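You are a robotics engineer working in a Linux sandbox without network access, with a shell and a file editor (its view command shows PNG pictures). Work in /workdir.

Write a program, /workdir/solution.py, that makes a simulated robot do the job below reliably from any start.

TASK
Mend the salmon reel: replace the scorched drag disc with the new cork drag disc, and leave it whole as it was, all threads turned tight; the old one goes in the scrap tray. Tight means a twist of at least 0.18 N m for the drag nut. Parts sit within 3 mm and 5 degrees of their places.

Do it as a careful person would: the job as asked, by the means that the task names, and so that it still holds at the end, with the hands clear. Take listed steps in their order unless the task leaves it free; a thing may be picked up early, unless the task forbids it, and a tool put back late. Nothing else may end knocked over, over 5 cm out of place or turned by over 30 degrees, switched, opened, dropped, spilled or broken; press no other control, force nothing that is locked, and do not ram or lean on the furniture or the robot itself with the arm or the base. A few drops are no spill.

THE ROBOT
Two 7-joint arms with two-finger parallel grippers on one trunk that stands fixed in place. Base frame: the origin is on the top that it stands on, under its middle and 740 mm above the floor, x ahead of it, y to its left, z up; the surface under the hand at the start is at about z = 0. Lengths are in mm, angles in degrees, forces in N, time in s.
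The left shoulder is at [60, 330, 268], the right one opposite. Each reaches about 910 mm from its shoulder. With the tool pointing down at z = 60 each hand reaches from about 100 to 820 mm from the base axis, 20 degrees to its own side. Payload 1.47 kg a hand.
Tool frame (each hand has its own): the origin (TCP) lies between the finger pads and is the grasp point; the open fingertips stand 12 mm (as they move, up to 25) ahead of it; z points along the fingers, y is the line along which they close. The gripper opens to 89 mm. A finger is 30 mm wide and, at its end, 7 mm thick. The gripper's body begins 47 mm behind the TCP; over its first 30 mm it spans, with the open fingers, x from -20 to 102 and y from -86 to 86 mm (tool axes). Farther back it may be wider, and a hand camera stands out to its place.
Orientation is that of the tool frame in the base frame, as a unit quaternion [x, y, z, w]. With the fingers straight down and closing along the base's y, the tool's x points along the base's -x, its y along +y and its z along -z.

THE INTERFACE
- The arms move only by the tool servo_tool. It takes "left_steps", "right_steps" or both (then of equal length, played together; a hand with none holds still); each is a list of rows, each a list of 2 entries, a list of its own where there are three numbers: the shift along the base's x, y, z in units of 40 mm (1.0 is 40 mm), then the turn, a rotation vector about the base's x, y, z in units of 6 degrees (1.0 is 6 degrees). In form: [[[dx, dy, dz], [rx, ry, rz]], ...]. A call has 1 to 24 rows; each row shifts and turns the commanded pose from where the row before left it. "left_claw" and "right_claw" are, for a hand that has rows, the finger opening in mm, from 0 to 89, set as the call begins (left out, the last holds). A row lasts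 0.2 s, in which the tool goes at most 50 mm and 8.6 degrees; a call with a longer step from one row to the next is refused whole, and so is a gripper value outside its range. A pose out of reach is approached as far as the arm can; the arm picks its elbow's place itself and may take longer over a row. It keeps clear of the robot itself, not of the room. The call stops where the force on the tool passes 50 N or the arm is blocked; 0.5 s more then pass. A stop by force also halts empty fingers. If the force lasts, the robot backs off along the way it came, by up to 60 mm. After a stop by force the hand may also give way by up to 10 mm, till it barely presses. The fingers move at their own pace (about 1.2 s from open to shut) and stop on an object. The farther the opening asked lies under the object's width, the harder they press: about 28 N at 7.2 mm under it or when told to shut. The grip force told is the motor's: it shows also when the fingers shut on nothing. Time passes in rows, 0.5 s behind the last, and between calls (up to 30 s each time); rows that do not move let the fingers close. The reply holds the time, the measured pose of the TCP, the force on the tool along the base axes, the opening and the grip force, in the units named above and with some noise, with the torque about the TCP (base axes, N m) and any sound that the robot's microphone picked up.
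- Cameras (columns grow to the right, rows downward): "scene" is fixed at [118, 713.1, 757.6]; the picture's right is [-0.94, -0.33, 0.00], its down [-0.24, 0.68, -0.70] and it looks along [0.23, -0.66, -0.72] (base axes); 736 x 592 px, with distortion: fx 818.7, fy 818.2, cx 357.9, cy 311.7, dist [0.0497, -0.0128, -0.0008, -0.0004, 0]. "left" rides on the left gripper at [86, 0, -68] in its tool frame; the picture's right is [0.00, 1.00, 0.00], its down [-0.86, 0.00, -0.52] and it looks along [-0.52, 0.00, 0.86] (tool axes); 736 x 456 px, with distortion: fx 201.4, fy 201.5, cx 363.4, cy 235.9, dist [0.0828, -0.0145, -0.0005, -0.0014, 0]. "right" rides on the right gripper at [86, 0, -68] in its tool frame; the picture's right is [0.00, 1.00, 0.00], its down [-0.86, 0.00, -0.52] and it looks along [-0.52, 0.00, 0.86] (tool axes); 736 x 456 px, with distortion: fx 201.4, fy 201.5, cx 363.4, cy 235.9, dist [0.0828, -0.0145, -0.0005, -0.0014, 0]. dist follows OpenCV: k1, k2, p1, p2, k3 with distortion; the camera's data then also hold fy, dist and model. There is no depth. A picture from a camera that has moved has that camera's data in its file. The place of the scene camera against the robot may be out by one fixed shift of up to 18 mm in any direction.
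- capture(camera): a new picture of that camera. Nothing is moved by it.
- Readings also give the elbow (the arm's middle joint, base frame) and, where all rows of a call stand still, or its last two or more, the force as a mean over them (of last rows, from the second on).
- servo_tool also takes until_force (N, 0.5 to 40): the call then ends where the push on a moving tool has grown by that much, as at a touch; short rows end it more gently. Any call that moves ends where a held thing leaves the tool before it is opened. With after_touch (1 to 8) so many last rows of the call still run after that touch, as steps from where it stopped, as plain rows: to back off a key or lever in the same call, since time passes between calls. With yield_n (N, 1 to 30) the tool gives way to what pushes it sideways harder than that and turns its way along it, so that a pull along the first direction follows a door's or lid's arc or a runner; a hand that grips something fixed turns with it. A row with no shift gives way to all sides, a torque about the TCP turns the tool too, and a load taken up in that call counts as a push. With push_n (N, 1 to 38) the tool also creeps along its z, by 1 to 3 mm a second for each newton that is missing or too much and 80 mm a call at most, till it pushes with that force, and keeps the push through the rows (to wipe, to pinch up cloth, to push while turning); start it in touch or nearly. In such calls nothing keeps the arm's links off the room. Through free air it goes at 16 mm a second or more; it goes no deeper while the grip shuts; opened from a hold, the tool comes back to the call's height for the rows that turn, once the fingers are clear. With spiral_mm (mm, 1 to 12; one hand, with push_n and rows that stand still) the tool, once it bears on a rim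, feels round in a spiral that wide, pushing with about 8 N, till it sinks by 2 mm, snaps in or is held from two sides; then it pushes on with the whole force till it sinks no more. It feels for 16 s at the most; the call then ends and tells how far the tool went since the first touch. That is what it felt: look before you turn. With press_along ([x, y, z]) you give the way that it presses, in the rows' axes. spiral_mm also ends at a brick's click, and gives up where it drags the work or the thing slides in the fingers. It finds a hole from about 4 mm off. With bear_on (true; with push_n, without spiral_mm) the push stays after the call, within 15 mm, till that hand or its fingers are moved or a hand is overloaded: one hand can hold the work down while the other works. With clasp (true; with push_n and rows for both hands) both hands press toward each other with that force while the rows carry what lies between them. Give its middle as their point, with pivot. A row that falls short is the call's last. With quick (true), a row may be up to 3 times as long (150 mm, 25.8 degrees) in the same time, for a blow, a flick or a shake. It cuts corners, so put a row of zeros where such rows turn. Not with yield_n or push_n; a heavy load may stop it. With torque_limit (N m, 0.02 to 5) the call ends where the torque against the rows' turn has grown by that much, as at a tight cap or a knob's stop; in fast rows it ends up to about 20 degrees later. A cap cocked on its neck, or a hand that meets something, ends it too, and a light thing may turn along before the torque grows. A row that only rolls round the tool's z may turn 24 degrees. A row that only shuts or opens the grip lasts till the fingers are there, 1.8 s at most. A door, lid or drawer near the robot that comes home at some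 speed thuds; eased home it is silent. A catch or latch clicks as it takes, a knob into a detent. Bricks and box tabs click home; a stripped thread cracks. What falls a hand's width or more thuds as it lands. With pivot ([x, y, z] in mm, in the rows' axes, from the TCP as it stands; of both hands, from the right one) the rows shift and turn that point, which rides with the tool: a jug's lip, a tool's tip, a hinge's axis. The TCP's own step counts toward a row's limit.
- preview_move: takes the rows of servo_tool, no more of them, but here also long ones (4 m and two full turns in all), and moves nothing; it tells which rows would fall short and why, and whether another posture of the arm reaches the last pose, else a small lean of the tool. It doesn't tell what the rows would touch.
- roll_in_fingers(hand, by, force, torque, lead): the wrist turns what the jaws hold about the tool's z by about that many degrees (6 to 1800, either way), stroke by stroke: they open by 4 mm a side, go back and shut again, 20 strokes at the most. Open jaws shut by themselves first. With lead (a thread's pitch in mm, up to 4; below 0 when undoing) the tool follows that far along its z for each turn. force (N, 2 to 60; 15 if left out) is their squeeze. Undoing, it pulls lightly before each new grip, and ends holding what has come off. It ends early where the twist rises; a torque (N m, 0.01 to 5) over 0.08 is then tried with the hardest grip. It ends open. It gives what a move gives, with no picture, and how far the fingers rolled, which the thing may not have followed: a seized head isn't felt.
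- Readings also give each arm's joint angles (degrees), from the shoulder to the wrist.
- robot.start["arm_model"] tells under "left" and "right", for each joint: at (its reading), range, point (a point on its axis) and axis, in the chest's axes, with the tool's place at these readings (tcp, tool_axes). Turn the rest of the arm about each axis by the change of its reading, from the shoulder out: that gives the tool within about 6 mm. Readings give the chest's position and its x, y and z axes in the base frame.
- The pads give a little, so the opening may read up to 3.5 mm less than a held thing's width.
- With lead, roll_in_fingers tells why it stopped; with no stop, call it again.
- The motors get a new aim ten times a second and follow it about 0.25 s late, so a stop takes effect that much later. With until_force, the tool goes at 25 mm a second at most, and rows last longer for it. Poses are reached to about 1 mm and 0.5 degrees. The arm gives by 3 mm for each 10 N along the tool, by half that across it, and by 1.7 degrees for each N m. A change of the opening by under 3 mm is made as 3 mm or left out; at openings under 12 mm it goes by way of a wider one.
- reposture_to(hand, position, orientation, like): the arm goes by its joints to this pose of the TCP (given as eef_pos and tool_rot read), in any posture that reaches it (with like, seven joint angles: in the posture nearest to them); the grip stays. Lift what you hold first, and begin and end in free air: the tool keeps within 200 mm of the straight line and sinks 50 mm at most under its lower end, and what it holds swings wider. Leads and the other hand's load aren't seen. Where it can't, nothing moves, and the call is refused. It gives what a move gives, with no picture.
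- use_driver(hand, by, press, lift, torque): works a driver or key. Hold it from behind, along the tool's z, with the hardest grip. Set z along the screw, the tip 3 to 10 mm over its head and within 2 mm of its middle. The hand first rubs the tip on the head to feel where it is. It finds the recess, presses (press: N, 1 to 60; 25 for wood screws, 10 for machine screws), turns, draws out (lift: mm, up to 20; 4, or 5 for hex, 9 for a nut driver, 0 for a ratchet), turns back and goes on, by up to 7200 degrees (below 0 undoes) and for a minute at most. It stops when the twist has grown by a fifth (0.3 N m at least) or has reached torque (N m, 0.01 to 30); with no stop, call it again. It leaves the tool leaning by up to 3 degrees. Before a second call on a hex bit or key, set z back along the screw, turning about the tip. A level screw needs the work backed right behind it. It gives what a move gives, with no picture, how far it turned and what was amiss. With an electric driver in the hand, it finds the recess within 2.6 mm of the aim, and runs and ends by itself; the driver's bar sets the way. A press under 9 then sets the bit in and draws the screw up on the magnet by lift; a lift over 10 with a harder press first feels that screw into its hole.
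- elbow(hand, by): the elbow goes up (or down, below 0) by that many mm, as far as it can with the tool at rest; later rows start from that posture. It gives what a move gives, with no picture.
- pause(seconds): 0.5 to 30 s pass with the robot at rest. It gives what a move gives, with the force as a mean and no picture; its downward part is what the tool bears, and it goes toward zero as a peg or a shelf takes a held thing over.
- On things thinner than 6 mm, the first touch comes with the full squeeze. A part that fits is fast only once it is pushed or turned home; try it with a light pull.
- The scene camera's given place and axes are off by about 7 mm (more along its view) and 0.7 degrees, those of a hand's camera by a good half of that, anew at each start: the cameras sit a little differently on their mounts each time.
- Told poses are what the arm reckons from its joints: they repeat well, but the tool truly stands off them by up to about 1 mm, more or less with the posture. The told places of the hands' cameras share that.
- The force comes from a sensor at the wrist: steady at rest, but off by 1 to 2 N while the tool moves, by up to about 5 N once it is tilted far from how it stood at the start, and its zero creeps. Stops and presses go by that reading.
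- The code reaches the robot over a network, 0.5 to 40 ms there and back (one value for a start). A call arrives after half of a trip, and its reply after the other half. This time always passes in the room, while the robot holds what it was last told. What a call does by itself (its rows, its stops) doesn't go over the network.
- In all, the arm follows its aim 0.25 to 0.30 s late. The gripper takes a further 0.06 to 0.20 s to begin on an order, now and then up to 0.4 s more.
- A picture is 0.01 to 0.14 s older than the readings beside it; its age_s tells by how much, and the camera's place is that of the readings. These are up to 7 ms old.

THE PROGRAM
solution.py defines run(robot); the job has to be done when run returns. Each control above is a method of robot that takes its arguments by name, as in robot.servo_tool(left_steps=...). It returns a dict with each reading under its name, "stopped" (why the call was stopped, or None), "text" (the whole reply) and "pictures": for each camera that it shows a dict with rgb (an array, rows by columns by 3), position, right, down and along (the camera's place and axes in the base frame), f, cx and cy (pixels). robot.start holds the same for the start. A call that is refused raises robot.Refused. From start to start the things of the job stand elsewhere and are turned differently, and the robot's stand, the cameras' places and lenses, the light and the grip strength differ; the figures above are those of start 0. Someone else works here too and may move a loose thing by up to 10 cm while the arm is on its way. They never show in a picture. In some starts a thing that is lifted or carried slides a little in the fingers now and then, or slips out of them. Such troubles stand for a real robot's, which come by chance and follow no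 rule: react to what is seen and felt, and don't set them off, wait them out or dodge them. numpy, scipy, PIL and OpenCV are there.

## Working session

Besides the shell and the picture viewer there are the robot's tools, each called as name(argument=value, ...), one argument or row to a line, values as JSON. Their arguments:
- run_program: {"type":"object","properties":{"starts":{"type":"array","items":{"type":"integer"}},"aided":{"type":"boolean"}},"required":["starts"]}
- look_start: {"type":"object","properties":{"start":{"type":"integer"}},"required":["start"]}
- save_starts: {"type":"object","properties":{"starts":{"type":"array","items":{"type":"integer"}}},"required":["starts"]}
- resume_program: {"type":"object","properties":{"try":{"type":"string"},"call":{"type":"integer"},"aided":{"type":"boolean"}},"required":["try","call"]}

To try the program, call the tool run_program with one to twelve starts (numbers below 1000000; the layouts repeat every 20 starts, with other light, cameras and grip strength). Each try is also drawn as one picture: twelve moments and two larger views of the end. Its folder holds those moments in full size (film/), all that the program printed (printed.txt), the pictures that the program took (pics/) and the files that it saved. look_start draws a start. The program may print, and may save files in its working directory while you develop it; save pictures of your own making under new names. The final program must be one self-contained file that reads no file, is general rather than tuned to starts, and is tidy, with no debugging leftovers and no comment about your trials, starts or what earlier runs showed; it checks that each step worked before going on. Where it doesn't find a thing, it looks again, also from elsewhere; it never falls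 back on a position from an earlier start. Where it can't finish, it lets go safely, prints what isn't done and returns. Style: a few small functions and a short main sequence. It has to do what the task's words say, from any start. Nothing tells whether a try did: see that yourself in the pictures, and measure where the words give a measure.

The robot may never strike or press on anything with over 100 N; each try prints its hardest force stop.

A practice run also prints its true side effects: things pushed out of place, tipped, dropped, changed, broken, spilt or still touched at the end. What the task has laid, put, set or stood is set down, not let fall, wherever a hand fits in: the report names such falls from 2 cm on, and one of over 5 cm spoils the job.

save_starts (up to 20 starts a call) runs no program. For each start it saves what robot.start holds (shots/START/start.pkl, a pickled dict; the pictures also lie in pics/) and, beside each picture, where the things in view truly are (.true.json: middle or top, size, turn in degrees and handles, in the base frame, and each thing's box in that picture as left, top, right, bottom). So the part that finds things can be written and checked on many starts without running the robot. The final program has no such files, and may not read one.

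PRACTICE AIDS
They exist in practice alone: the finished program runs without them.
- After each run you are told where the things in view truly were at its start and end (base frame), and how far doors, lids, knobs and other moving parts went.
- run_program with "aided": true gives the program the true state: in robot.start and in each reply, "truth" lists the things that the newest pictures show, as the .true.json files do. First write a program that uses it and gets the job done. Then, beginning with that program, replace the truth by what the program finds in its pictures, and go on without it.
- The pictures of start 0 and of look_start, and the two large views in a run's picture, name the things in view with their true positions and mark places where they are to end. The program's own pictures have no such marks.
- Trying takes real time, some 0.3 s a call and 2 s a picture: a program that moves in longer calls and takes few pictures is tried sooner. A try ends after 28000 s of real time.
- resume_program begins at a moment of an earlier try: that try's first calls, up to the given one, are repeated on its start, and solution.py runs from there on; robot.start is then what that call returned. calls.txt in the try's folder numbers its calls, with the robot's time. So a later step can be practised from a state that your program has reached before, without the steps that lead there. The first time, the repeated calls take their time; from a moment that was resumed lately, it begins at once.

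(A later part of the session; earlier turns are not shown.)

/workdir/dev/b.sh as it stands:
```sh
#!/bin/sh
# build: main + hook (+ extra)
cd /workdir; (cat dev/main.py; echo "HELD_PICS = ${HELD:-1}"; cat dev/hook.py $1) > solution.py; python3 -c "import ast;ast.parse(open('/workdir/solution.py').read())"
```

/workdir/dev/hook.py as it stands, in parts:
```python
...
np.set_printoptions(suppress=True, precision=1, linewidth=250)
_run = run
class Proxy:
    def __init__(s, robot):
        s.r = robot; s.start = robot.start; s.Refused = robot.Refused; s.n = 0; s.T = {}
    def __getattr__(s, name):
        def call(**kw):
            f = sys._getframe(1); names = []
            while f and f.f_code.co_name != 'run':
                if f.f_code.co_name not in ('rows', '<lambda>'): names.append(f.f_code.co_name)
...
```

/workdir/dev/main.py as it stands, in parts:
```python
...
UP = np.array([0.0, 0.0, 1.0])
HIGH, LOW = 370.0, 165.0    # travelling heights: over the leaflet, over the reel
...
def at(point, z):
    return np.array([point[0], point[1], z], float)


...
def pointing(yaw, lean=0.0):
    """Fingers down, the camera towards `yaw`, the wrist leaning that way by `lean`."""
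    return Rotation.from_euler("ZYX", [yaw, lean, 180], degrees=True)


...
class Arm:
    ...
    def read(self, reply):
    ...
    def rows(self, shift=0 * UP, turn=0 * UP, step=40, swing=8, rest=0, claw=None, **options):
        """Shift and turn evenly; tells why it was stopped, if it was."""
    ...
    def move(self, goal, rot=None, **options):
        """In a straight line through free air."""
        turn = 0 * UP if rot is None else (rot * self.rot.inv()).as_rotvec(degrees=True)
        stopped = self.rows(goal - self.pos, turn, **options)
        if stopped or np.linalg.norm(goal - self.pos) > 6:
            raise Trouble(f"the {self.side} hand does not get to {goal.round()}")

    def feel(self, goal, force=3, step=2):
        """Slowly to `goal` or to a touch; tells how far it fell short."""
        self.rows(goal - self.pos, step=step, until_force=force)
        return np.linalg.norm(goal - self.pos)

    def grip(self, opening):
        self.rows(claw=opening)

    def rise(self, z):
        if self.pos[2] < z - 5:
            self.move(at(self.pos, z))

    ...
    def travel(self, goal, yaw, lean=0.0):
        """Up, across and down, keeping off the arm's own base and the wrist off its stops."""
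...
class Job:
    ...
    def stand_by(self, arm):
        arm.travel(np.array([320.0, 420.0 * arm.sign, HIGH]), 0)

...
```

```bash
cd /workdir && sed -n '1,3p;240,270p' runs/018_start15/calls.txt | cut -c1-160; cat > dev/x4.py <<'E'
def run(robot):
    P = Proxy(robot); j = Job(P); R = j.right
    for k in range(14):
        R.rows(shift=np.array([0, -0.5, 0]), rest=3)
E
HELD=0 dev/b.sh dev/x4.py; for s in 4 7 8 11 19; do grep -n "remove_spool/close_on" runs/018_start$s/printed.txt | cut -c1-60; grep "lift_off/feel" runs/018_start$s/printed.txt | cut -c1-100; done
```

```text
1 0.8 s servo_tool
2 1.6 s servo_tool
3 2.9 s servo_tool
240 305.4 s servo_tool
241 306.9 s servo_tool
242 309.2 s servo_tool
243 310.0 s servo_tool
244 311.3 s servo_tool
245 314.9 s servo_tool
246 316.6 s servo_tool
247 318.0 s servo_tool
248 319.2 s servo_tool
249 319.2 s capture
250 320.1 s elbow
251 320.8 s servo_tool
252 320.8 s capture
253 324.6 s servo_tool
254 325.4 s servo_tool
255 326.7 s servo_tool
256 327.9 s elbow
257 329.6 s servo_tool
258 330.6 s elbow
259 331.4 s servo_tool
260 335.1 s servo_tool
261 336.3 s servo_tool
262 339.3 s servo_tool
263 340.1 s servo_tool
264 341.4 s servo_tool
265 343.6 s servo_tool
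266 344.7 s servo_tool
267 348.6 s servo_tool
268 352.3 s servo_tool
269 354.5 s servo_tool
270 354.5 s capture
295:244   328 r remove_spool/close_on/grip         [351.1 -2
189   252 r remove_collar/lift_off/feel        [159.8 -49.8 142.6] e[90.2  0. ] f[ 0.4 -0.3 -0.4] t0
228   303 l remove_spool/lift_off/feel         [159.9 -49.6 168.6] e[-89.5   0. ] f[-0.6  0.  -1.2] 
312:256   331 r remove_spool/close_on/grip         [350.3 -2
199   260 r remove_collar/lift_off/feel        [210.6   0.  142.6] e[89.8  0.1] f[-0.1  0.3  0.1] t0
237   306 l remove_spool/lift_off/feel         [211.    0.2 169.3] e[-90.2   0.1] f[ 0.   0.1 -1.9] 
284:236   324 r remove_spool/close_on/grip         [348.9 -2
181   250 r remove_collar/lift_off/feel        [209.8 -49.8 142.3] e[89.8  0. ] f[0.  0.4 0.2] t-0.0
219   299 l remove_spool/lift_off/feel         [209.4 -49.  169.5] e[-90.5   0.2] f[ 0.1 -0.6 -1.9] 
274:236   318 r remove_spool/close_on/grip         [350.3 -2
184   249 r remove_collar/lift_off/feel        [160.  149.5 141.8] e[89.8 -0.1] f[-0.1  0.2 -0.3] t0
218   292 l remove_spool/lift_off/feel         [160.3 149.3 168.8] e[-90.3   0.1] f[ 0.3 -0.4 -2.5] 
284:240   321 r remove_spool/close_on/grip         [350.5 -2
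189   250 r remove_collar/lift_off/feel        [209.7 150.5 142.5] e[90.2  0.2] f[ 0.3  0.1 -0.3] t-
222   292 l remove_spool/lift_off/feel         [210.8 149.7 169.9] e[-90.2  -0. ] f[-0.3 -0.2 -2.1] 
```

resume_program(
  try="018_start15",
  call=264,
  aided=true,
)

```text
start 15: the program ran to its end; ended at 360 s after 14 calls; force stops 0; side effects: reel disc old is still touched; reel spool is still touched; picture: runs/022_start15/film.png
truly, at the start (base frame, mm): cork drag disc middle [256.0, 280.0, 18.0], turned -113.0 degrees; reel spool middle [260.0, 0.0, 64.0], turned -90.0 degrees; thrust collar middle [260.0, 0.0, 84.0], turned -90.0 degrees; drag nut middle [260.0, 0.0, 101.0], turned -90.0 degrees; reel scrap top [330.0, -310.0, 4.0], turned -90.0 degrees; reel leaflet middle [545.0, -125.0, 133.0], turned -97.0 degrees; disc rest middle [256.0, 280.0, 7.0], turned -113.0 degrees; scrap tray middle [330.0, -310.0, 11.0], turned -90.0 degrees
truly, at the end (base frame, mm): cork drag disc middle [256.0, 280.0, 18.0], turned -113.0 degrees; reel spool middle [350.0, 20.0, 390.0], turned 0.0 degrees; thrust collar middle [268.0, -547.0, 5.0], turned -89.0 degrees; scorched drag disc middle [350.0, -16.0, 390.0], turned 0.0 degrees; reel scrap top [330.0, -310.0, 4.0], turned -90.0 degrees; reel leaflet middle [545.0, -125.0, 133.0], turned -97.0 degrees
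  1   343 r                                    [351.4 -28.9 390.1] e[-0.1 -0.1] f[-2.7  1.2  0.8] t-0.42 w46.0 j[20, -29, -5, 152, 97, 76, -34] 
  2   344 r                                    [351.4 -28.9 390.1] e[-0.1 -0.1] f[-2.6  1.2  0.7] t-0.4 w46.0 j[20, -29, -5, 152, 97, 76, -34] 
  3   346 r                                    [351.4 -28.9 390.1] e[-0.1 -0.1] f[-2.6  1.1  0.8] t-0.4 w46.0 j[20, -29, -5, 152, 97, 76, -34] 
  4   347 r                                    [351.  -29.8 389.5] e[-0.1 -0.1] f[-2.5  1.1  0.8] t-0.4 w46.0 j[20, -29, -6, 152, 96, 76, -34] 
  5   348 r                                    [352.  -30.3 390.7] e[-0.1 -0.1] f[-2.4  1.   0.7] t-0.37 w46.0 j[20, -29, -6, 152, 96, 76, -34] 
  6   350 r                                    [351.  -31.1 390.4] e[-0.1 -0.1] f[-2.5  1.2  0.7] t-0.39 w46.0 j[20, -29, -6, 152, 96, 76, -34] 
  7   351 r                                    [351.  -31.1 390.4] e[-0.1 -0.1] f[-2.5  1.1  0.8] t-0.39 w46.0 j[20, -29, -6, 152, 96, 76, -34] 
  8   352 r                                    [352.1 -31.8 390.6] e[-0.1 -0.1] f[-2.7  1.4  0.6] t-0.43 w46.0 j[20, -29, -6, 152, 96, 76, -34] 
  9   354 r                                    [351.4 -32.7 390.1] e[-0.1 -0.1] f[-2.6  1.3  0.8] t-0.41 w46.0 j[20, -29, -6, 152, 96, 76, -34] 
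 10   355 r                                    [351.4 -32.7 390.1] e[-0.1 -0.1] f[-2.6  1.4  1. ] t-0.41 w46.0 j[20, -29, -6, 152, 96, 76, -34] 
 11   356 r                                    [351.7 -33.8 390.2] e[-0.1 -0.1] f[-2.9  1.3  0.9] t-0.44 w46.0 j[19, -29, -6, 152, 96, 77, -34] 
 12   358 r                                    [351.7 -33.8 390.2] e[-0.1 -0.1] f[-2.8  1.2  0.8] t-0.44 w46.0 j[19, -29, -6, 152, 96, 77, -34] 
 13   359 r                                    [351.7 -33.8 390.2] e[-0.1 -0.1] f[-2.9  1.4  0.9] t-0.45 w46.0 j[19, -29, -6, 152, 96, 77, -34] 
 14   360 r                                    [350.9 -34.8 390.1] e[-0.1 -0.1] f[-2.7  1.1  0.8] t-0.41 w46.0 j[19, -30, -6, 152, 96, 77, -34]
```

```bash
cd /workdir && cat > dev/x4.py <<'E'
def run(robot):
    P = Proxy(robot); j = Job(P); L = j.left
    p0 = L.pos.copy()
    L.feel(p0 + 62.5 * UP, 15, 5)
    L.rows(rest=3)
    L.feel(L.pos + L.rot.apply([0, 4, 0]), 2.5, 0.5)
    L.rows(rest=3)
    for k in range(8):
        L.rows(shift=1.5*UP, rest=2)
    L.move(at(p0, 172) + [0, 130, 0]); L.rows(rest=2); P.capture(camera='left'); P.capture(camera='scene')
E
HELD=0 dev/b.sh dev/x4.py
```

```text
(no output)
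```

resume_program(
  try="018_start15",
  call=244,
  aided=true,
)

```text
start 15: the program ran to its end; ended at 331 s after 16 calls; force stops 0; side effects: reel spool is still touched; picture: runs/023_start15/film.png
truly, at the start (base frame, mm): cork drag disc middle [256.0, 280.0, 18.0], turned -113.0 degrees; reel spool middle [260.0, 0.0, 64.0], turned -90.0 degrees; thrust collar middle [260.0, 0.0, 84.0], turned -90.0 degrees; drag nut middle [260.0, 0.0, 101.0], turned -90.0 degrees; reel scrap top [330.0, -310.0, 4.0], turned -90.0 degrees; reel leaflet middle [545.0, -125.0, 133.0], turned -97.0 degrees; disc rest middle [256.0, 280.0, 7.0], turned -113.0 degrees; scrap tray middle [330.0, -310.0, 11.0], turned -90.0 degrees
truly, at the end (base frame, mm): cork drag disc middle [256.0, 280.0, 18.0], turned -113.0 degrees; reel spool middle [260.0, 129.0, 140.0], turned -90.0 degrees; thrust collar middle [268.0, -547.0, 5.0], turned -89.0 degrees; drag nut middle [331.0, -469.0, 12.0], turned 33.0 degrees; reel scrap top [330.0, -310.0, 4.0], turned -90.0 degrees; disc rest middle [256.0, 280.0, 7.0], turned -113.0 degrees; scrap tray middle [330.0, -310.0, 11.0], turned -90.0 degrees; reel leaflet middle [545.0, -125.0, 133.0], turned -97.0 degrees
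                              [260.8  -0.2 158.7] e[-90.4  -0.2] f[-0.1 -0.1 -2.3] t-0.02 w27.9 j[26, -12, 32, 140, 9, 50, -39] 
  2   316 l                                    [260.8  -0.2 158.5] e[-90.4  -0.2] f[ 0.1 -0.1 -2.3] t-0.02 w27.9 j[26, -12, 32, 140, 9, 50, -38] 
  3   318 l feel                               [259.6  -0.3 158.6] e[-90.4  -0.1] f[ 0.9  0.1 -1.1] t-0.01 w27.9 j[26, -13, 32, 140, 9, 50, -38] the force on the tool changed by as much
  4   319 l                                    [259.6  -0.3 158.5] e[-90.4  -0.1] f[ 1.1  0.  -1.6] t-0.01 w27.9 j[26, -13, 32, 141, 9, 50, -38] 
  5   320 l                                    [259.7  -0.3 159.7] e[-90.4  -0.2] f[ 0.4  0.3 -2. ] t0.0 w27.9 j[26, -13, 32, 140, 9, 51, -38] 
  6   321 l                                    [259.6  -0.3 160.9] e[-90.4  -0.2] f[-0.2  0.1 -2. ] t-0.02 w27.9 j[26, -13, 32, 140, 9, 51, -39] 
  7   322 l                                    [259.8  -0.1 162.6] e[-90.4  -0.2] f[ 0.   0.1 -1.7] t-0.02 w27.9 j[26, -13, 32, 140, 9, 51, -39] 
  8   324 l                                    [259.6  -0.  164.4] e[-90.4  -0.2] f[ 0.1  0.  -2.1] t-0.02 w27.9 j[26, -13, 32, 140, 9, 52, -39] 
  9   325 l                                    [259.8  -0.  165.9] e[-90.4  -0.2] f[ 0.2  0.  -2.2] t-0.02 w27.9 j[26, -13, 32, 140, 9, 52, -39] 
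 10   326 l                                    [259.5  -0.1 167.2] e[-90.4  -0.2] f[ 0.1  0.  -2.3] t-0.02 w27.9 j[26, -14, 32, 140, 9, 52, -39] 
 11   327 l                                    [259.7   0.2 168.4] e[-90.4  -0.2] f[-0.2 -0.2 -2. ] t-0.03 w27.9 j[26, -14, 32, 140, 9, 52, -39] 
 12   328 l                                    [259.8   0.  170.4] e[-90.4  -0.2] f[-0.1 -0.3 -2.1] t-0.02 w27.9 j[26, -14, 32, 140, 9, 53, -39] 
 13   330 l move                               [259.7 130.  171.7] e[-90.4  -0.2] f[ 0.1 -0.5 -1.9] t-0.01 w27.9 j[27, -36, 18, 157, 12, 58, -56] 
 14   331 l                                    [259.9 129.6 171.9] e[-90.4  -0.2] f[ 0.  0. -2.] t-0.02 w27.9 j[27, -36, 18, 157, 12, 58, -56] 
 15 PIC 
      TRUTH cork drag disc [256. 280.  18.] yaw -113.0 tilt 0
      TRUTH reel spool [260. 129. 140.] yaw -90.0 tilt 0
      TRUTH thrust collar [ 268. -547.    5.] yaw -89.0 tilt 0
      TRUTH drag nut [ 331. -469.   12.] yaw 33.0 tilt 0
      TRUTH disc rest [256. 280.   7.] yaw -113.0 tilt 0
      TRUTH scrap tray [ 330. -310.   11.] yaw -90.0 tilt 0
      TRUTH reel leaflet [ 545. -125.  133.] yaw -97.0 tilt 0
 16 PIC
```

```bash
cd /workdir && cat > dev/x4.py <<'E'
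def run(robot):
    P = Proxy(robot); j = Job(P); L = j.left
    p0 = L.pos.copy()
    L.feel(p0 + 62.5 * UP, 15, 5)
    L.rows(rest=3)
    d = L.rot.apply([0, 1, 0])
    for k in range(8):
        L.rows(shift=0.7*d, rest=2)
        if abs(L.force @ d) > 3.5: break
    for k in range(8):
        L.rows(shift=1.2*UP, rest=2)
    L.move(at(p0, 172) + [0, 130, 0]); L.rows(rest=2); P.capture(camera='left'); P.capture(camera='scene')
E
HELD=0 dev/b.sh dev/x4.py
```

```text
(no output)
```

resume_program(
  try="018_start15",
  call=244,
  aided=true,
)

```text
start 15: the program ran to its end; ended at 335 s after 20 calls; force stops 0; side effects: reel spool is still touched; picture: runs/024_start15/film.png
truly, at the start (base frame, mm): cork drag disc middle [256.0, 280.0, 18.0], turned -113.0 degrees; reel spool middle [260.0, 0.0, 64.0], turned -90.0 degrees; thrust collar middle [260.0, 0.0, 84.0], turned -90.0 degrees; drag nut middle [260.0, 0.0, 101.0], turned -90.0 degrees; reel scrap top [330.0, -310.0, 4.0], turned -90.0 degrees; reel leaflet middle [545.0, -125.0, 133.0], turned -97.0 degrees; disc rest middle [256.0, 280.0, 7.0], turned -113.0 degrees; scrap tray middle [330.0, -310.0, 11.0], turned -90.0 degrees
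truly, at the end (base frame, mm): cork drag disc middle [256.0, 280.0, 18.0], turned -113.0 degrees; reel spool middle [260.0, 128.0, 141.0], turned -90.0 degrees; thrust collar middle [268.0, -547.0, 5.0], turned -89.0 degrees; drag nut middle [331.0, -469.0, 12.0], turned 33.0 degrees; scorched drag disc middle [259.0, 4.0, 100.0], turned -75.0 degrees; reel scrap top [330.0, -310.0, 4.0], turned -90.0 degrees; disc rest middle [256.0, 280.0, 7.0], turned -113.0 degrees; scrap tray middle [330.0, -310.0, 11.0], turned -90.0 degrees; reel leaflet middle [545.0, -125.0, 133.0], turned -97.0 degrees
 -0.2 158.8] e[-90.4  -0.1] f[ 2.7  0.5 -2.7] t-0.01 w27.9 j[26, -13, 32, 141, 9, 50, -38] 
  6   320 l                                    [259.4  -0.2 158.9] e[-90.4  -0.1] f[ 2.8  0.4 -2.3] t-0.01 w27.9 j[26, -13, 32, 141, 9, 50, -38] 
  7   322 l                                    [259.3  -0.2 158.9] e[-90.3  -0.1] f[ 3.1  0.8 -1.5] t-0.01 w27.9 j[26, -13, 32, 141, 9, 50, -38] 
  8   323 l                                    [258.4  -0.  158.8] e[-90.2   0. ] f[ 4.9  0.3 -2.5] t-0.01 w27.9 j[26, -13, 32, 141, 8, 50, -37] 
  9   324 l                                    [258.4   0.2 159.6] e[-90.2  -0.1] f[ 4.7 -0.4 -3.4] t-0.01 w27.9 j[26, -13, 32, 141, 8, 50, -38] 
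 10   325 l                                    [258.7   0.1 161.4] e[-90.2  -0.1] f[ 3.5 -0.5 -3.3] t-0.02 w27.9 j[26, -13, 32, 141, 8, 51, -38] 
 11   326 l                                    [257.7  -0.3 162.7] e[-90.2   0. ] f[ 3.1 -0.1 -0.6] t-0.01 w27.9 j[26, -14, 32, 140, 9, 51, -38] 
 12   327 l                                    [256.8  -0.7 164.1] e[-90.3   0.1] f[ 2.6  0.1 -0.2] t-0.01 w27.9 j[23, -14, 35, 140, 10, 52, -39] 
 13   329 l                                    [256.7  -0.6 164.4] e[-90.3   0.1] f[ 0.4 -0.4 -1.9] t-0.02 w27.9 j[23, -14, 35, 140, 10, 52, -39] 
 14   330 l                                    [256.5  -0.6 165.4] e[-90.3   0. ] f[-0.8 -0.6 -2.4] t-0.02 w27.9 j[24, -14, 35, 140, 10, 52, -39] 
 15   331 l                                    [256.9  -0.7 167.1] e[-90.3   0. ] f[ 0.  -0.1 -2.3] t-0.02 w27.9 j[24, -14, 35, 140, 10, 52, -39] 
 16   332 l                                    [256.8  -0.7 167.5] e[-90.3   0. ] f[-0.5 -0.1 -2.3] t-0.02 w27.9 j[24, -14, 35, 140, 10, 52, -39] 
 17   333 l move                               [260.5 131.1 172.7] e[-90.3   0. ] f[ 0.2  0.1 -1.6] t-0.01 w27.9 j[24, -37, 20, 157, 14, 59, -57] 
 18   334 l                                    [260.6 130.6 172.6] e[-90.3   0.1] f[ 0.2  0.1 -1.7] t-0.02 w27.9 j[24, -37, 20, 157, 14, 59, -57] 
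 19 PIC 
      TRUTH cork drag disc [256. 280.  18.] yaw -113.0 tilt 0
      TRUTH reel spool [260. 128. 141.] yaw -90.0 tilt 13
      TRUTH thrust collar [ 268. -547.    5.] yaw -89.0 tilt 0
      TRUTH drag nut [ 331. -469.   12.] yaw 33.0 tilt 0
      TRUTH scorched drag disc [259.   4. 100.] yaw -75.0 tilt 48
      TRUTH disc rest [256. 280.   7.] yaw -113.0 tilt 0
      TRUTH scrap tray [ 330. -310.   11.] yaw -90.0 tilt 0
      TRUTH reel leaflet [ 545. -125.  133.] yaw -97.0 tilt 0
 20 PIC
```

```bash
cd /workdir && python3 - <<'E'
s=open('dev/hook.py').read()
s=s.replace("_run = run\n","""_run = run
_print = print
_log = []
def print(*a):
    if not _log: _log.append(open('log.txt', 'w'))
    _print(*a, file=_log[0], flush=True)
    if str(a[0]).startswith(('Stopped', 'The ', 'REFUSED', '!!')): _print(*a)
""",1)
open('dev/hook.py','w').write(s)
E
cat > dev/x4.py <<'E'
def run(robot):
    P = Proxy(robot); j = Job(P); L, R = j.left, j.right
    T = {t['name']: t for t in robot.start['truth']}
    reel = at(T['reel spool']['centre'], 0) if 'reel spool' in T else at(T['scrap tray']['centre'], 0) - [70, -310, 0]
    for a in L, R: a.rise(HIGH)
    j.stand_by(R)
    U = reel + [45, -170, 62]
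    try:
        L.travel(at(reel, 180), -90); L.grip(20)
        rl = pointing(-90, -55); n = rl.apply(UP); u = rl.apply([1, 0, 0])
        L.move(at(U, 125))
        L.move(U - 55 * n, rl, swing=5)
        rr = pointing(-90, 35)
        g = U + 15 * u + 30 * n
        R.travel(at(g + 70 * u, 200), -90, 0)
        R.move(g + 70 * u, rr, swing=5, claw=60)
        R.move(g); R.move(g - 14 * n); P.capture(camera='scene'); R.move(g); R.move(g + 70 * u)
        R.move(reel + [70, -310, 100], pointing(-90, -35), swing=5)
        R.move(reel + [70, -310, 50])
        L.move(at(U, 65), pointing(-90), swing=5)
        print('!! ok', reel)
    except Trouble as t:
        print('!!', t, reel)
E
HELD=0 dev/b.sh dev/x4.py
```

```text
(no output)
```

run_program(
  starts=[4,13,14,11,8,0],
  aided=true,
)

```text
start 4: the program ran to its end; ended at 27 s after 15 calls; force stops 0; side effects: none; picture: runs/025_start4/film.png
truly, at the start (base frame, mm): cork drag disc middle [118.0, 171.0, 18.0], turned -122.0 degrees; reel spool middle [160.0, -50.0, 64.0], turned -90.0 degrees; drag nut middle [160.0, -50.0, 101.0], turned -90.0 degrees; reel leaflet middle [446.0, -10.0, 133.0], turned -81.0 degrees; scrap tray middle [230.0, -360.0, 11.0], turned -90.0 degrees
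truly, at the end (base frame, mm): cork drag disc middle [118.0, 171.0, 18.0], turned -122.0 degrees; reel spool middle [160.0, -50.0, 64.0], turned -90.0 degrees; drag nut middle [160.0, -50.0, 101.0], turned -90.0 degrees; reel scrap top [230.0, -360.0, 4.0], turned -90.0 degrees; scrap tray middle [230.0, -360.0, 11.0], turned -90.0 degrees; reel leaflet middle [446.0, -10.0, 133.0], turned -81.0 degrees; disc rest middle [118.0, 171.0, 7.0], turned -122.0 degrees
!! the right hand does not get to [ 205. -293.  114.] [160. -50.   0.]

start 13: the program ran to its end; ended at 28 s after 16 calls; force stops 0; side effects: none; picture: runs/025_start13/film.png
truly, at the start (base frame, mm): cork drag disc middle [78.0, 217.0, 18.0], turned -90.0 degrees; reel spool middle [160.0, 0.0, 64.0], turned -90.0 degrees; thrust collar middle [160.0, 0.0, 84.0], turned -90.0 degrees; drag nut middle [160.0, 0.0, 101.0], turned -90.0 degrees; reel scrap top [230.0, -310.0, 4.0], turned -90.0 degrees; reel leaflet middle [485.0, -104.0, 133.0], turned -81.0 degrees; scrap tray middle [230.0, -310.0, 11.0], turned -90.0 degrees
truly, at the end (base frame, mm): cork drag disc middle [78.0, 217.0, 18.0], turned -90.0 degrees; reel spool middle [160.0, 0.0, 64.0], turned -90.0 degrees; thrust collar middle [160.0, 0.0, 84.0], turned -90.0 degrees; drag nut middle [160.0, 0.0, 101.0], turned -90.0 degrees; reel scrap top [230.0, -310.0, 4.0], turned -90.0 degrees; scrap tray middle [230.0, -310.0, 11.0], turned -90.0 degrees; reel leaflet middle [485.0, -104.0, 133.0], turned -81.0 degrees; disc rest middle [78.0, 217.0, 7.0], turned -90.0 degrees
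!! the right hand does not get to [ 205. -243.  114.] [160.   0.   0.]

start 14: the program ran to its end; ended at 28 s after 16 calls; force stops 0; side effects: none; picture: runs/025_start14/film.png
truly, at the start (base frame, mm): cork drag disc middle [134.0, 201.0, 18.0], turned -86.0 degrees; reel spool middle [160.0, 50.0, 64.0], turned -90.0 degrees; thrust collar middle [160.0, 50.0, 84.0], turned -90.0 degrees; drag nut middle [160.0, 50.0, 101.0], turned -90.0 degrees; reel scrap top [230.0, -260.0, 4.0], turned -90.0 degrees; reel leaflet middle [450.0, 134.0, 133.0], turned -110.0 degrees; disc rest middle [134.0, 201.0, 7.0], turned -86.0 degrees; scrap tray middle [230.0, -260.0, 11.0], turned -90.0 degrees
truly, at the end (base frame, mm): cork drag disc middle [134.0, 201.0, 18.0], turned -86.0 degrees; reel spool middle [160.0, 50.0, 64.0], turned -90.0 degrees; thrust collar middle [160.0, 50.0, 84.0], turned -90.0 degrees; drag nut middle [160.0, 50.0, 101.0], turned -90.0 degrees; reel scrap top [230.0, -260.0, 4.0], turned -90.0 degrees; scrap tray middle [230.0, -260.0, 11.0], turned -90.0 degrees; disc rest middle [134.0, 201.0, 7.0], turned -86.0 degrees; reel leaflet middle [450.0, 134.0, 133.0], turned -110.0 degrees
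!! the right hand does not get to [ 205. -193.  114.] [160.  50.   0.]

start 11: the program ran to its end; ended at 30 s after 16 calls; force stops 0; side effects: none; picture: runs/025_start11/film.png
truly, at the start (base frame, mm): cork drag disc middle [235.0, 441.0, 18.0], turned -104.0 degrees; reel spool middle [160.0, 150.0, 64.0], turned -90.0 degrees; thrust collar middle [160.0, 150.0, 84.0], turned -90.0 degrees; drag nut middle [160.0, 150.0, 101.0], turned -90.0 degrees; reel scrap top [230.0, -160.0, 4.0], turned -90.0 degrees; reel leaflet middle [399.0, 216.0, 133.0], turned -89.0 degrees; scrap tray middle [230.0, -160.0, 11.0], turned -90.0 degrees; disc rest middle [235.0, 441.0, 7.0], turned -104.0 degrees
truly, at the end (base frame, mm): cork drag disc middle [235.0, 441.0, 18.0], turned -104.0 degrees; reel spool middle [160.0, 150.0, 64.0], turned -90.0 degrees; thrust collar middle [160.0, 150.0, 84.0], turned -90.0 degrees; drag nut middle [160.0, 150.0, 101.0], turned -90.0 degrees; reel scrap top [230.0, -160.0, 4.0], turned -90.0 degrees; scrap tray middle [230.0, -160.0, 11.0], turned -90.0 degrees; reel leaflet middle [399.0, 216.0, 133.0], turned -89.0 degrees; disc rest middle [235.0, 441.0, 7.0], turned -104.0 degrees
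!! the right hand does not get to [205. -93. 114.] [160. 150.   0.]

start 8: the program ran to its end; ended at 32 s after 18 calls; force stops 0; side effects: none; picture: runs/025_start8/film.png
truly, at the start (base frame, mm): cork drag disc middle [231.0, 158.0, 18.0], turned -78.0 degrees; reel spool middle [210.0, -50.0, 64.0], turned -90.0 degrees; thrust collar middle [210.0, -50.0, 84.0], turned -90.0 degrees; drag nut middle [210.0, -50.0, 101.0], turned -90.0 degrees; reel scrap top [280.0, -360.0, 4.0], turned -90.0 degrees; reel leaflet middle [477.0, 56.0, 133.0], turned -81.0 degrees; disc rest middle [231.0, 158.0, 7.0], turned -78.0 degrees; scrap tray middle [280.0, -360.0, 11.0], turned -90.0 degrees
truly, at the end (base frame, mm): cork drag disc middle [231.0, 158.0, 18.0], turned -78.0 degrees; reel spool middle [210.0, -50.0, 64.0], turned -90.0 degrees; thrust collar middle [210.0, -50.0, 84.0], turned -90.0 degrees; drag nut middle [210.0, -50.0, 101.0], turned -90.0 degrees; reel scrap top [280.0, -360.0, 4.0], turned -90.0 degrees; scrap tray middle [280.0, -360.0, 11.0], turned -90.0 degrees; reel leaflet middle [477.0, 56.0, 133.0], turned -81.0 degrees; disc rest middle [231.0, 158.0, 7.0], turned -78.0 degrees
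!! the right hand does not get to [ 255. -242.   65.] [210. -50.   0.]

start 0: the program ran to its end; ended at 44 s after 27 calls; force stops 0; side effects: none; picture: runs/025_start0/film.png
truly, at the start (base frame, mm): cork drag disc middle [279.0, 315.0, 18.0], turned -116.0 degrees; reel spool middle [260.0, 100.0, 64.0], turned -90.0 degrees; thrust collar middle [260.0, 100.0, 84.0], turned -90.0 degrees; drag nut middle [260.0, 100.0, 101.0], turned -90.0 degrees; reel scrap top [330.0, -210.0, 4.0], turned -90.0 degrees; disc rest middle [279.0, 315.0, 7.0], turned -116.0 degrees; reel leaflet middle [493.0, 119.0, 133.0], turned -100.0 degrees; scrap tray middle [330.0, -210.0, 11.0], turned -90.0 degrees
truly, at the end (base frame, mm): cork drag disc middle [279.0, 315.0, 18.0], turned -116.0 degrees; reel spool middle [260.0, 100.0, 64.0], turned -90.0 degrees; thrust collar middle [260.0, 100.0, 84.0], turned -90.0 degrees; drag nut middle [260.0, 100.0, 101.0], turned -90.0 degrees; reel scrap top [330.0, -210.0, 4.0], turned -90.0 degrees; scrap tray middle [330.0, -210.0, 11.0], turned -90.0 degrees; reel leaflet middle [493.0, 119.0, 133.0], turned -100.0 degrees; disc rest middle [279.0, 315.0, 7.0], turned -116.0 degrees
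!! the left hand does not get to [305. -70.  65.] [260. 100.   0.]
```

```bash
cd /workdir && for s in 4 11 8 0; do echo == $s; tail -9 runs/025_start$s/log.txt | cut -c1-260; done; cat dev/lib.py | head -70
```

```text
== 4
 10    16 l move                               [ 203.6 -214.6  126.9] e[-90.2  -0. ] f[ 0.2 -0.3  0.4] t-0.01 w19.6 j[63, 24, 14, 103, -7, 54, -10] 
      > left hand out of reach, approached as far as the arm can: row 5 (row 5: the arm would meet the other arm; short by 6.0 mm and 0.0 degrees)
 11    19 l move                               [ 205.  -174.5   93.8] e[-89.4 -54.7] f[0.2 0.  0.7] t-0.04 w19.6 j[8, 46, 63, 149, 7, -41, -52] 
 12    21 r travel                             [ 320.5 -420.3  369.8] e[-123.7    0. ] f[ 0.2 -0.3  0. ] t0.01 w88.8 j[-77, -51, 32, 125, 25, 100, 73] 
 13    23 r travel/move                        [ 205.2 -293.5  370. ] e[-90.1   0.1] f[ 0.2 -0.3 -0.1] t0.01 w88.8 j[-52, -74, 19, 134, 21, 117, 53] 
 14    25 r travel/move                        [ 204.6 -293.3  199.4] e[-90.   0.] f[ 0.  -0.2  0. ] t0.01 w88.8 j[10, -77, 3, 170, 3, 87, 101] 
 15    27 r move                               [ 205.3 -293.2  162.6] e[-89.8  15.3] f[ 0.1 -0.2 -0.1] t0.01 w60.0 j[3, -81, -13, 178, 2, 83, 91] 
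      > right hand out of reach, approached as far as the arm can: row 4 (row 4: the arm would meet the robot's body; short by 5.0 mm and 2.0 degrees)
!! the right hand does not get to [ 205. -293.  114.] [160. -50.   0.]
== 11
 11    20 l move                               [205.1  25.1  93.9] e[-89.8 -55.3] f[-0.1 -0.1 -0.1] t0.01 w19.5 j[78, -20, -28, 171, 124, 30, -160] 
 12    22 r travel/move                        [ 262.2 -255.9  369.8] e[-44.9   0. ] f[-0.5  0.1  0.2] t0.01 w88.7 j[-6, -52, 13, 132, 11, 99, 49] 
 13    24 r travel/move                        [205.5 -93.3 370.1] e[-90.2  -0.2] f[-0.7  0.5  0.1] t0.01 w88.7 j[-18, -61, 37, 123, 33, 108, 104] 
 14    26 r travel/lift_elbow                  [206.1 -94.6 370.3] e[-90.    0.3] f[-0.2 -0.1 -0.4] t0.01 w88.7 j[31, -41, 17, 126, 11, 93, 135] 
      > right hand out of reach, approached as far as the arm can: row 1
 15    27 r travel/move                        [204.3 -92.6 199.3] e[-90.   -0.1] f[ 0.1  0.1 -0.4] t0.01 w88.7 j[33, -41, 23, 154, 16, 66, 134] 
 16    30 r move                               [205.1 -93.4 126.2] e[-90.2  30.5] f[ 0.3  0.  -0.2] t0.03 w60.1 j[78, -63, -60, 181, -49, 34, 162] 
      > right hand out of reach, approached as far as the arm can: row 8 (row 8: the arm would meet the robot's body; short by 11.0 mm and 4.0 degrees)
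!! the right hand does not get to [205. -93. 114.] [160. 150.   0.]
== 8
 13    24 r travel/move                        [ 254.8 -293.6  369.9] e[-89.8   0.2] f[ 0.1 -0.3  0. ] t0.0 w88.8 j[-68, -73, 27, 130, 29, 118, 45] 
 14    26 r travel/lift_elbow                  [ 255.  -294.1  369.6] e[-89.7   0.3] f[ 0.  -0.1  0. ] t0.0 w88.8 j[-3, -54, 6, 134, 5, 100, 91] 
      > right hand out of reach, approached as far as the arm can: row 1
 15    27 r travel/move                        [ 254.9 -292.2  200.7] e[-90.   -0.2] f[-0.1  0.2  0.5] t0.0 w88.8 j[-1, -61, 10, 165, 9, 76, 92] 
 16    29 r move                               [ 255.  -294.2  113.9] e[-90.2  35.3] f[-0.3  0.3  0.3] t0.01 w59.9 j[-3, -44, -25, 175, 18, 60, 59] 
 17    31 r move                               [ 254.8 -252.2   57.5] e[-89.9  35.1] f[-0.6  0.4 -0.1] t-0.01 w59.9 j[-29, -30, 24, 177, 61, 56, 35] 
 18    32 r move                               [ 254.9 -252.5   57.6] e[-89.8  35.1] f[-0.4  0.5  0.3] t-0.01 w59.9 j[-28, -30, 24, 177, 61, 56, 35] 
      > right hand out of reach, approached as far as the arm can: row 1 (row 1: the arm would meet the robot's body; short by 13.0 mm and 0.0 degrees)
!! the right hand does not get to [ 255. -242.   65.] [210. -50.   0.]
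== 0
      TRUTH reel leaflet [493. 119. 133.] yaw -100.0 tilt 0
      TRUTH disc rest [279. 315.   7.] yaw -116.0 tilt 0
 23    37 r move                               [ 304.9 -104.    57.3] e[-90.3  35.3] f[-0.1 -0.4 -0.1] t-0.01 w60.0 j[102, -25, -70, 166, 60, 7, 62] 
 24    38 r move                               [ 305.5 -142.9  114.9] e[-90.3  35.2] f[-0.2  0.  -0.3] t-0.03 w60.0 j[54, -34, -36, 171, 32, 27, 84] 
 25    42 r move                               [ 330.1 -210.    99.6] e[-89.7 -35.2] f[-0.1 -0.3  0.1] t0.01 w60.0 j[28, -2, 13, 144, -28, 66, 149] 
 26    43 r move                               [ 329.5 -211.    49.4] e[-89.7 -35.2] f[ 0.1 -0.3  0.4] t-0.01 w60.0 j[28, 6, 13, 145, -32, 58, 155] 
 27    44 l move                               [305.1 -30.4  90.7] e[-90.4 -48.6] f[ 1.8 -1.   0. ] t-0.22 w19.6 j[33, 1, 15, 150, 107, 32, -142] 
      > left hand out of reach, approached as far as the arm can: row 3 (row 3: the arm would meet the other arm; short by 4.0 mm and 5.0 degrees)
!! the left hand does not get to [305. -70.  65.] [260. 100.   0.]
import numpy as np, cv2, pickle
np.set_printoptions(suppress=True)
from scipy.spatial.transform import Rotation as Rot

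DOWN = Rot.from_quat([0, 1, 0, 0])
def down(yaw=0., pitch=0.):
    return Rot.from_euler('z', yaw, degrees=True) * Rot.from_euler('y', pitch, degrees=True) * DOWN

class Arm:
    def __init__(s, robot, side):
        s.r, s.side = robot, side
        s.take(robot.start)
    def take(s, rep):
        s.rep = rep
        s.pos = np.array(rep[s.side + '_eef_pos'], float)
        s.rot = Rot.from_quat(rep[s.side + '_tool_rot'])
        s.f = np.array(rep[s.side + '_wrist_force']); s.t = np.array(rep[s.side + '_torque'])
        s.w = rep[s.side + '_grip_width']; s.g = rep[s.side + '_grasp_force']
        return rep
    def show(s, tag=''):
        e = (s.rot * DOWN.inv()).as_euler('xyz', degrees=True)
        print(f"{tag:14s} t={s.rep['time']:.1f} {s.side} p={s.pos.round(1)} e={e.round(1)} f={s.f} t={s.t} w={s.w} g={s.g} j={s.rep[s.side+'_joint angles']} stop={s.rep['stopped']} {s.rep.get('sound','')}")
    def rows(s, rows, claw=None, **kw):
        a = {s.side + '_steps': rows}
        if claw is not None: a[s.side + '_claw'] = float(claw)
        return s.take(s.r.servo_tool(**a, **kw))
    def by(s, d=(0,0,0), rv=(0,0,0), step=35., claw=None, still=0, dstep=7., **kw):
        d, rv = np.array(d, float), np.array(rv, float)
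        n = int(max(1, np.ceil(np.linalg.norm(d) / step), np.ceil(np.linalg.norm(rv) / dstep)))
        rows = [[(d / n / 40).tolist(), (rv / n / 6).tolist()]] * n + [[[0,0,0],[0,0,0]]] * still
        while rows:
            rep = s.rows(rows[:24], claw, **kw); rows = rows[24:]
            if rep['stopped']: break
        return rep
    def to(s, p, rot=None, **kw):
        rv = (0,0,0) if rot is None else (rot * s.rot.inv()).as_rotvec(degrees=True)
        return s.by(np.array(p, float) - s.pos, rv, **kw)
    def grip(s, w):
        return s.rows([[[0,0,0],[0,0,0]]], w)
    def pic(s, name=None, cam=None):
        cam = cam or s.side
        rep = s.r.capture(camera=cam)
        p = rep['pictures'][cam]
        if name:
            pickle.dump({'pic': p, 'pos': s.pos, 'rot': s.rot.as_quat(), 'w': s.w, 'truth': rep.get('truth')}, open(name + '.pkl', 'wb'))
        return p
def truth(rep, name):
    t = rep['truth']
    if isinstance(t, dict): t = t['things']
    for x in t:
        if x['name'] == name: return x
def tr(A, *names):
    rep = A.r.capture(camera=A.side)
    for x in rep['truth']:
        if not names or any(n in x['name'] for n in names): print('   ', {k: v for k, v in x.items() if k != 'box'})
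    return rep
def extra(rep):
    for l in rep['text'].split('\n'):
        if not l.startswith(('left_', 'right_', 'chest', 'time')): print('   >', l)
def tip(w): return 12 + np.sqrt(55**2 - (35.47 - (89 - w) / 2)**2) - 42.04
class Kin:
    def __init__(s, start, side):
        m = start['arm_model'][side]; o = np.array(start['chest position'])
        s.q0 = np.array(m['at']); s.P = np.array(m['point']) + o; s.A = np.array(m['axis']); s.A /= np.linalg.norm(s.A, axis=1)[:, None]
        s.lo, s.hi = np.array(m['range']).T
        s.tcp = np.array(m['tcp']) + o; s.R0 = Rot.from_matrix(np.array(m['tool_axes']).T).as_matrix()
    def fk(s, q):
        R, t = np.eye(3), np.zeros(3); P = []; A = []
        for i, Ri in enumerate(Rot.from_rotvec(s.A * np.radians(q - s.q0)[:, None]).as_matrix()):
            P.append(R @ s.P[i] + t); A.append(R @ s.A[i])
```

```bash
cd /workdir && cat > dev/x4.py <<'E'
def run(robot):
    P = Proxy(robot); j = Job(P); L = j.left
    p0 = L.pos.copy()
    L.feel(p0 + 61.5 * UP, 15, 5)
    L.rows(rest=3)
    ax = L.rot.apply([1, 0, 0])
    for k in range(13):
        piv = L.rot.apply([0, 0, 59.5])
        rep = P.servo_tool(left_steps=[[[0,0,0], list(2 * ax / 6)]] + [[[0]*3]*2]*2, pivot=[float(v) for v in piv]); L.read(rep)
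        print('   torque', rep['left_torque'], L.pos + L.rot.apply([0, 0, 59.5]))
        if k in (5, 8): P.capture(camera='left')
    P.capture(camera='left')
    for k in range(6):
        L.rows(shift=1.5*UP, rest=2)
    L.move(L.pos + 15 * UP)
    L.move(at(p0, 180) + [0, 130, 0], pointing(-90)); L.rows(rest=2); P.capture(camera='left'); P.capture(camera='scene')
E
HELD=0 dev/b.sh dev/x4.py
```

```text
(no output)
```

resume_program(
  try="018_start15",
  call=244,
  aided=true,
)

```text
start 15: the program ran to its end; ended at 341 s after 29 calls; force stops 0; side effects: reel spool is still touched; picture: runs/026_start15/film.png
truly, at the start (base frame, mm): cork drag disc middle [256.0, 280.0, 18.0], turned -113.0 degrees; reel spool middle [260.0, 0.0, 64.0], turned -90.0 degrees; thrust collar middle [260.0, 0.0, 84.0], turned -90.0 degrees; drag nut middle [260.0, 0.0, 101.0], turned -90.0 degrees; reel scrap top [330.0, -310.0, 4.0], turned -90.0 degrees; reel leaflet middle [545.0, -125.0, 133.0], turned -97.0 degrees; disc rest middle [256.0, 280.0, 7.0], turned -113.0 degrees; scrap tray middle [330.0, -310.0, 11.0], turned -90.0 degrees
truly, at the end (base frame, mm): cork drag disc middle [256.0, 280.0, 18.0], turned -113.0 degrees; reel spool middle [259.0, 130.0, 149.0], turned -90.0 degrees; thrust collar middle [268.0, -547.0, 5.0], turned -89.0 degrees; drag nut middle [331.0, -469.0, 12.0], turned 33.0 degrees; scorched drag disc middle [260.0, 0.0, 37.0], turned -100.0 degrees; reel scrap top [330.0, -310.0, 4.0], turned -90.0 degrees; disc rest middle [256.0, 280.0, 7.0], turned -113.0 degrees; scrap tray middle [330.0, -310.0, 11.0], turned -90.0 degrees; reel leaflet middle [545.0, -125.0, 133.0], turned -97.0 degrees
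```

```bash
cd /workdir && cut -c1-125 runs/026_start15/log.txt | grep -v -E "leaflet|tray|rest|cork|collar|nut"
```

```text
  1   314 l feel                               [260.9  -0.5 157.6] e[-90.4  -0.2] f[-0.2 -0.3 -2.4] t-0.02 w27.9 j[26, -12, 3
  2   316 l                                    [260.9  -0.3 157.4] e[-90.4  -0.2] f[ 0.2 -0.3 -2.5] t-0.02 w27.9 j[26, -12, 3
  3   317 l                                    [258.8  -0.4 157.1] e[-90.5   0.2] f[ 0.2  0.1 -2.2] t-0.02 w27.9 j[24, -14, 3
   torque [-0.01, 0.04, -0.02] [261.   -0.2  97.6]
  4   318 l                                    [256.8  -0.2 156.9] e[-90.4   0. ] f[-1.2 -0.3 -1.7] t-0.01 w27.9 j[24, -15, 3
   torque [0.0, 0.07, -0.01] [261.   -0.2  97.5]
  5   319 l                                    [254.5   0.1 157. ] e[-90.3   0. ] f[-0.8  0.1 -2.3] t-0.01 w27.9 j[24, -16, 3
   torque [0.03, 0.04, -0.01] [260.6   0.1  97.8]
  6   320 l                                    [252.   -0.1 156.5] e[-90.4   0.1] f[-1.8 -0.3 -2.2] t-0.01 w27.9 j[24, -18, 3
   torque [0.02, 0.13, -0.01] [260.5  -0.   97.6]
  7   322 l                                    [249.9  -0.3 155.8] e[-90.3   0.1] f[-0.9  0.5 -1.4] t-0.02 w27.9 j[24, -18, 4
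   torque [0.02, 0.12, -0.02] [260.2  -0.2  97.2]
  8   323 l                                    [248.    0.  155.2] e[-90.3   0. ] f[-2.8  0.3 -1.8] t-0.01 w27.9 j[24, -20, 4
   torque [0.0, 0.13, -0.01] [260.4  -0.   97. ]
  9 PIC 
      TRUTH reel spool [254.   0. 124.] yaw -90.0 tilt 12
 10   324 l                                    [246.1   0.1 155.3] e[-90.3  -0.1] f[-3.4 -0.3 -2.7] t-0.02 w27.9 j[24, -21, 4
   torque [-0.05, 0.21, -0.02] [260.5  -0.1  97.6]
 11   325 l                                    [244.1  -0.7 154.8] e[-90.5  -0. ] f[-3.9 -1.  -1.3] t-0.02 w27.9 j[24, -22, 4
   torque [-0.02, 0.24, -0.02] [260.4  -0.9  97.6]
 12   326 l                                    [242.1  -0.7 154.3] e[-90.3  -0. ] f[-2.7 -0.3 -1.7] t0.01 w27.9 j[24, -23, 45
   torque [0.06, 0.27, 0.01] [260.3  -0.8  97.7]
 13 PIC 
      TRUTH reel spool [251.  -1. 124.] yaw -89.0 tilt 17
 14   328 l                                    [239.9  -0.6 154. ] e[-90.2   0. ] f[-3.1 -0.5 -0.8] t-0.03 w27.9 j[23, -24, 4
   torque [-0.06, 0.23, -0.03] [260.1  -0.6  98. ]
 15   329 l                                    [238.3  -0.9 153.8] e[-90.3   0.1] f[-4.2  0.9  1.5] t0.03 w27.9 j[22, -25, 48
   torque [0.09, 0.3, 0.03] [260.5  -1.   98.6]
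 16   330 l                                    [236.   -1.3 153.6] e[-90.4   0.1] f[-4.2  0.2  1.3] t0.0 w27.9 j[22, -26, 50,
   torque [0.04, 0.24, 0.0] [260.2  -1.4  99.2]
 17   331 l                                    [234.3  -1.3 153.3] e[-90.5  -0.2] f[-4.1  0.6  2.7] t-0.05 w27.9 j[22, -27, 5
   torque [-0.05, 0.29, -0.05] [260.1  -1.7  99.7]
 18 PIC 
      TRUTH reel spool [247.  -1. 125.] yaw -89.0 tilt 24
 19   332 l                                    [234.1  -1.4 153.7] e[-90.2  -0.1] f[-4.3 -0.1  0.8] t-0.02 w27.9 j[22, -27, 5
 20   333 l                                    [233.9  -1.4 154.8] e[-90.1  -0.2] f[-3.2 -0.8 -1.1] t-0.03 w27.9 j[22, -27, 5
 21   334 l                                    [234.1  -1.4 155.8] e[-90.   -0.3] f[-2.8 -0.5 -1.5] t-0.03 w27.9 j[22, -28, 5
 22   336 l                                    [234.4  -0.2 156.9] e[-90.   -0.3] f[-1.5 -1.2 -1.1] t-0.02 w27.9 j[22, -28, 5
 23   337 l                                    [234.5   0.  158.6] e[-90.   0.] f[ 0.3 -0.1 -1.9] t0.0 w27.9 j[22, -28, 52, 1
 24   338 l                                    [234.9  -0.2 159.6] e[-90.   0.] f[ 0.4  0.1 -2.3] t-0.01 w27.9 j[22, -28, 51,
 25   339 l move                               [235.6   0.3 174.7] e[-90.   -0.1] f[ 0.4  0.  -1.7] t0.0 w27.9 j[24, -30, 49,
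 26   340 l move                               [259.8 129.1 180.8] e[-90.2   0. ] f[ 0.  -0.3 -1.5] t-0.01 w27.9 j[32, -36, 1
 27   341 l                                    [259.5 129.5 180.1] e[-90.2   0.1] f[-0.2 -0.2 -1.7] t-0.02 w27.9 j[32, -36, 1
 28 PIC 
      TRUTH reel spool [259. 130. 149.] yaw -90.0 tilt 3
      TRUTH scorched drag disc [260.   0.  37.] yaw -100.0 tilt 0
 29 PIC 
```

```bash
cd /workdir && cat > dev/x4.py <<'E'
def run(robot):
    P = Proxy(robot); j = Job(P); L = j.left
    p0 = L.pos.copy()
    ax = L.rot.apply([1, 0, 0])
    for th in 8, 12, 16, 20, 24:
        L.feel(p0 + 62.5 * UP, 15, 3)
        L.rows(rest=3)
        for sg in 1, -1:
            piv = L.rot.apply([0, 0, 58.5])
            rep = P.servo_tool(left_steps=[[[0,0,0], list(sg * 2 * ax / 6)]] * (th // 2) + [[[0]*3]*2]*2, pivot=[float(v) for v in piv]); L.read(rep)
            print('   torque', th, rep['left_torque'], L.pos + L.rot.apply([0, 0, 58.5]))
        L.move(at(p0, 176), pointing(-90))
        L.move(at(p0, 176) + [0, 130, 0]); rep = P.capture(camera='left')
        if any('scorched' in t['name'] for t in rep['truth']): break
        L.move(at(p0, 176)); L.move(at(p0, 172))
E
HELD=0 dev/b.sh dev/x4.py
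```

```text
(no output)
```

resume_program(
  try="018_start15",
  call=244,
  aided=true,
)

```text
start 15: the program ran to its end; ended at 349 s after 25 calls; force stops 0; side effects: reel spool is still touched; picture: runs/027_start15/film.png
truly, at the start (base frame, mm): cork drag disc middle [256.0, 280.0, 18.0], turned -113.0 degrees; reel spool middle [260.0, 0.0, 64.0], turned -90.0 degrees; thrust collar middle [260.0, 0.0, 84.0], turned -90.0 degrees; drag nut middle [260.0, 0.0, 101.0], turned -90.0 degrees; reel scrap top [330.0, -310.0, 4.0], turned -90.0 degrees; reel leaflet middle [545.0, -125.0, 133.0], turned -97.0 degrees; disc rest middle [256.0, 280.0, 7.0], turned -113.0 degrees; scrap tray middle [330.0, -310.0, 11.0], turned -90.0 degrees
truly, at the end (base frame, mm): cork drag disc middle [256.0, 280.0, 18.0], turned -113.0 degrees; reel spool middle [261.0, 131.0, 144.0], turned -89.0 degrees; thrust collar middle [268.0, -547.0, 5.0], turned -89.0 degrees; drag nut middle [331.0, -469.0, 12.0], turned 33.0 degrees; scorched drag disc middle [139.0, 183.0, 5.0], turned -95.0 degrees; reel scrap top [330.0, -310.0, 4.0], turned -90.0 degrees; disc rest middle [256.0, 280.0, 7.0], turned -113.0 degrees; scrap tray middle [330.0, -310.0, 11.0], turned -90.0 degrees; reel leaflet middle [545.0, -125.0, 133.0], turned -97.0 degrees
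```

```bash
cd /workdir && cut -c1-105 runs/027_start15/log.txt | grep -v -E "leaflet|tray|rest|cork|collar|nut| move "
```

```text
  1   316 l feel                               [260.8  -0.1 159.1] e[-90.4  -0.2] f[-0.2 -0.2 -1.8] t-0.0
  2   317 l                                    [260.8  -0.1 158.9] e[-90.4  -0.2] f[ 0.  -0.1 -1.7] t-0.0
  3   319 l                                    [252.5   0.1 158.4] e[-90.4   0. ] f[-2.4  0.1 -2.6] t-0.0
   torque 8 [-0.02, 0.19, -0.02] [260.4   0.1 100.4]
  4   321 l                                    [261.1  -0.3 159.1] e[-90.4   0.2] f[-0.1  0.  -1.8] t-0.0
   torque 8 [-0.02, -0.01, -0.02] [261.4  -0.1 100.6]
  7 PIC 
      TRUTH reel spool [261. 130. 145.] yaw -89.0 tilt 0
 10   328 l feel                               [260.5  -0.5 158. ] e[-89.9  -0.2] f[ 0.3 -0.1 -1.8] t-0.0
 11   329 l                                    [260.4  -0.5 158.1] e[-89.9  -0.2] f[ 0.4 -0.1 -1.9] t-0.0
 12   332 l                                    [248.2  -1.3 157.4] e[-89.9  -0.3] f[-1.4  1.6 -2.6] t0.0 
   torque 12 [0.03, 0.1, 0.0] [260.   -1.5 100.1]
 13   334 l                                    [261.4  -1.7 158.4] e[-90.   -0.1] f[-0.1  0.3 -2. ] t-0.0
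   torque 12 [-0.01, 0.04, -0.01] [261.3  -1.8  99.9]
 16 PIC 
      TRUTH reel spool [260. 130. 144.] yaw -89.0 tilt 2
 19   340 l feel                               [261.2  -0.2 157.9] e[-90.   -0.2] f[-0.5 -0.8 -1.6] t-0.0
 20   341 l                                    [261.1  -0.1 157.9] e[-90.   -0.2] f[-0.4 -0.6 -1.9] t-0.0
 21   344 l                                    [244.4   0.3 155.4] e[-90.1  -0.1] f[-4.4 -0.5 -1.6] t0.01
   torque 16 [0.05, 0.27, 0.01] [260.1   0.2  99. ]
 22   346 l                                    [261.3   0.  158. ] e[-90.2   0.1] f[-0.1 -0.3 -2.1] t-0.0
   torque 16 [0.01, -0.09, -0.02] [261.4   0.1  99.5]
 25 PIC 
      TRUTH scorched drag disc [139. 183.   5.] yaw -95.0 tilt 0
```

```bash
cd /workdir && cat > dev/x4.py <<'E'
def run(robot):
    P = Proxy(robot); j = Job(P); L = j.left
    p0 = L.pos.copy()
    L.move(at(p0, 176) + [0, 110, 0]); L.move(at(p0, 100) + [30, 160, 0])
    for k in range(6):
        L.read(P.pause(seconds=30))
    L.move(at(p0, 200) + [30, 160, 0]); P.capture(camera='scene');  P.capture(camera='left')
E
HELD=0 dev/b.sh dev/x4.py
```

```text
(no output)
```

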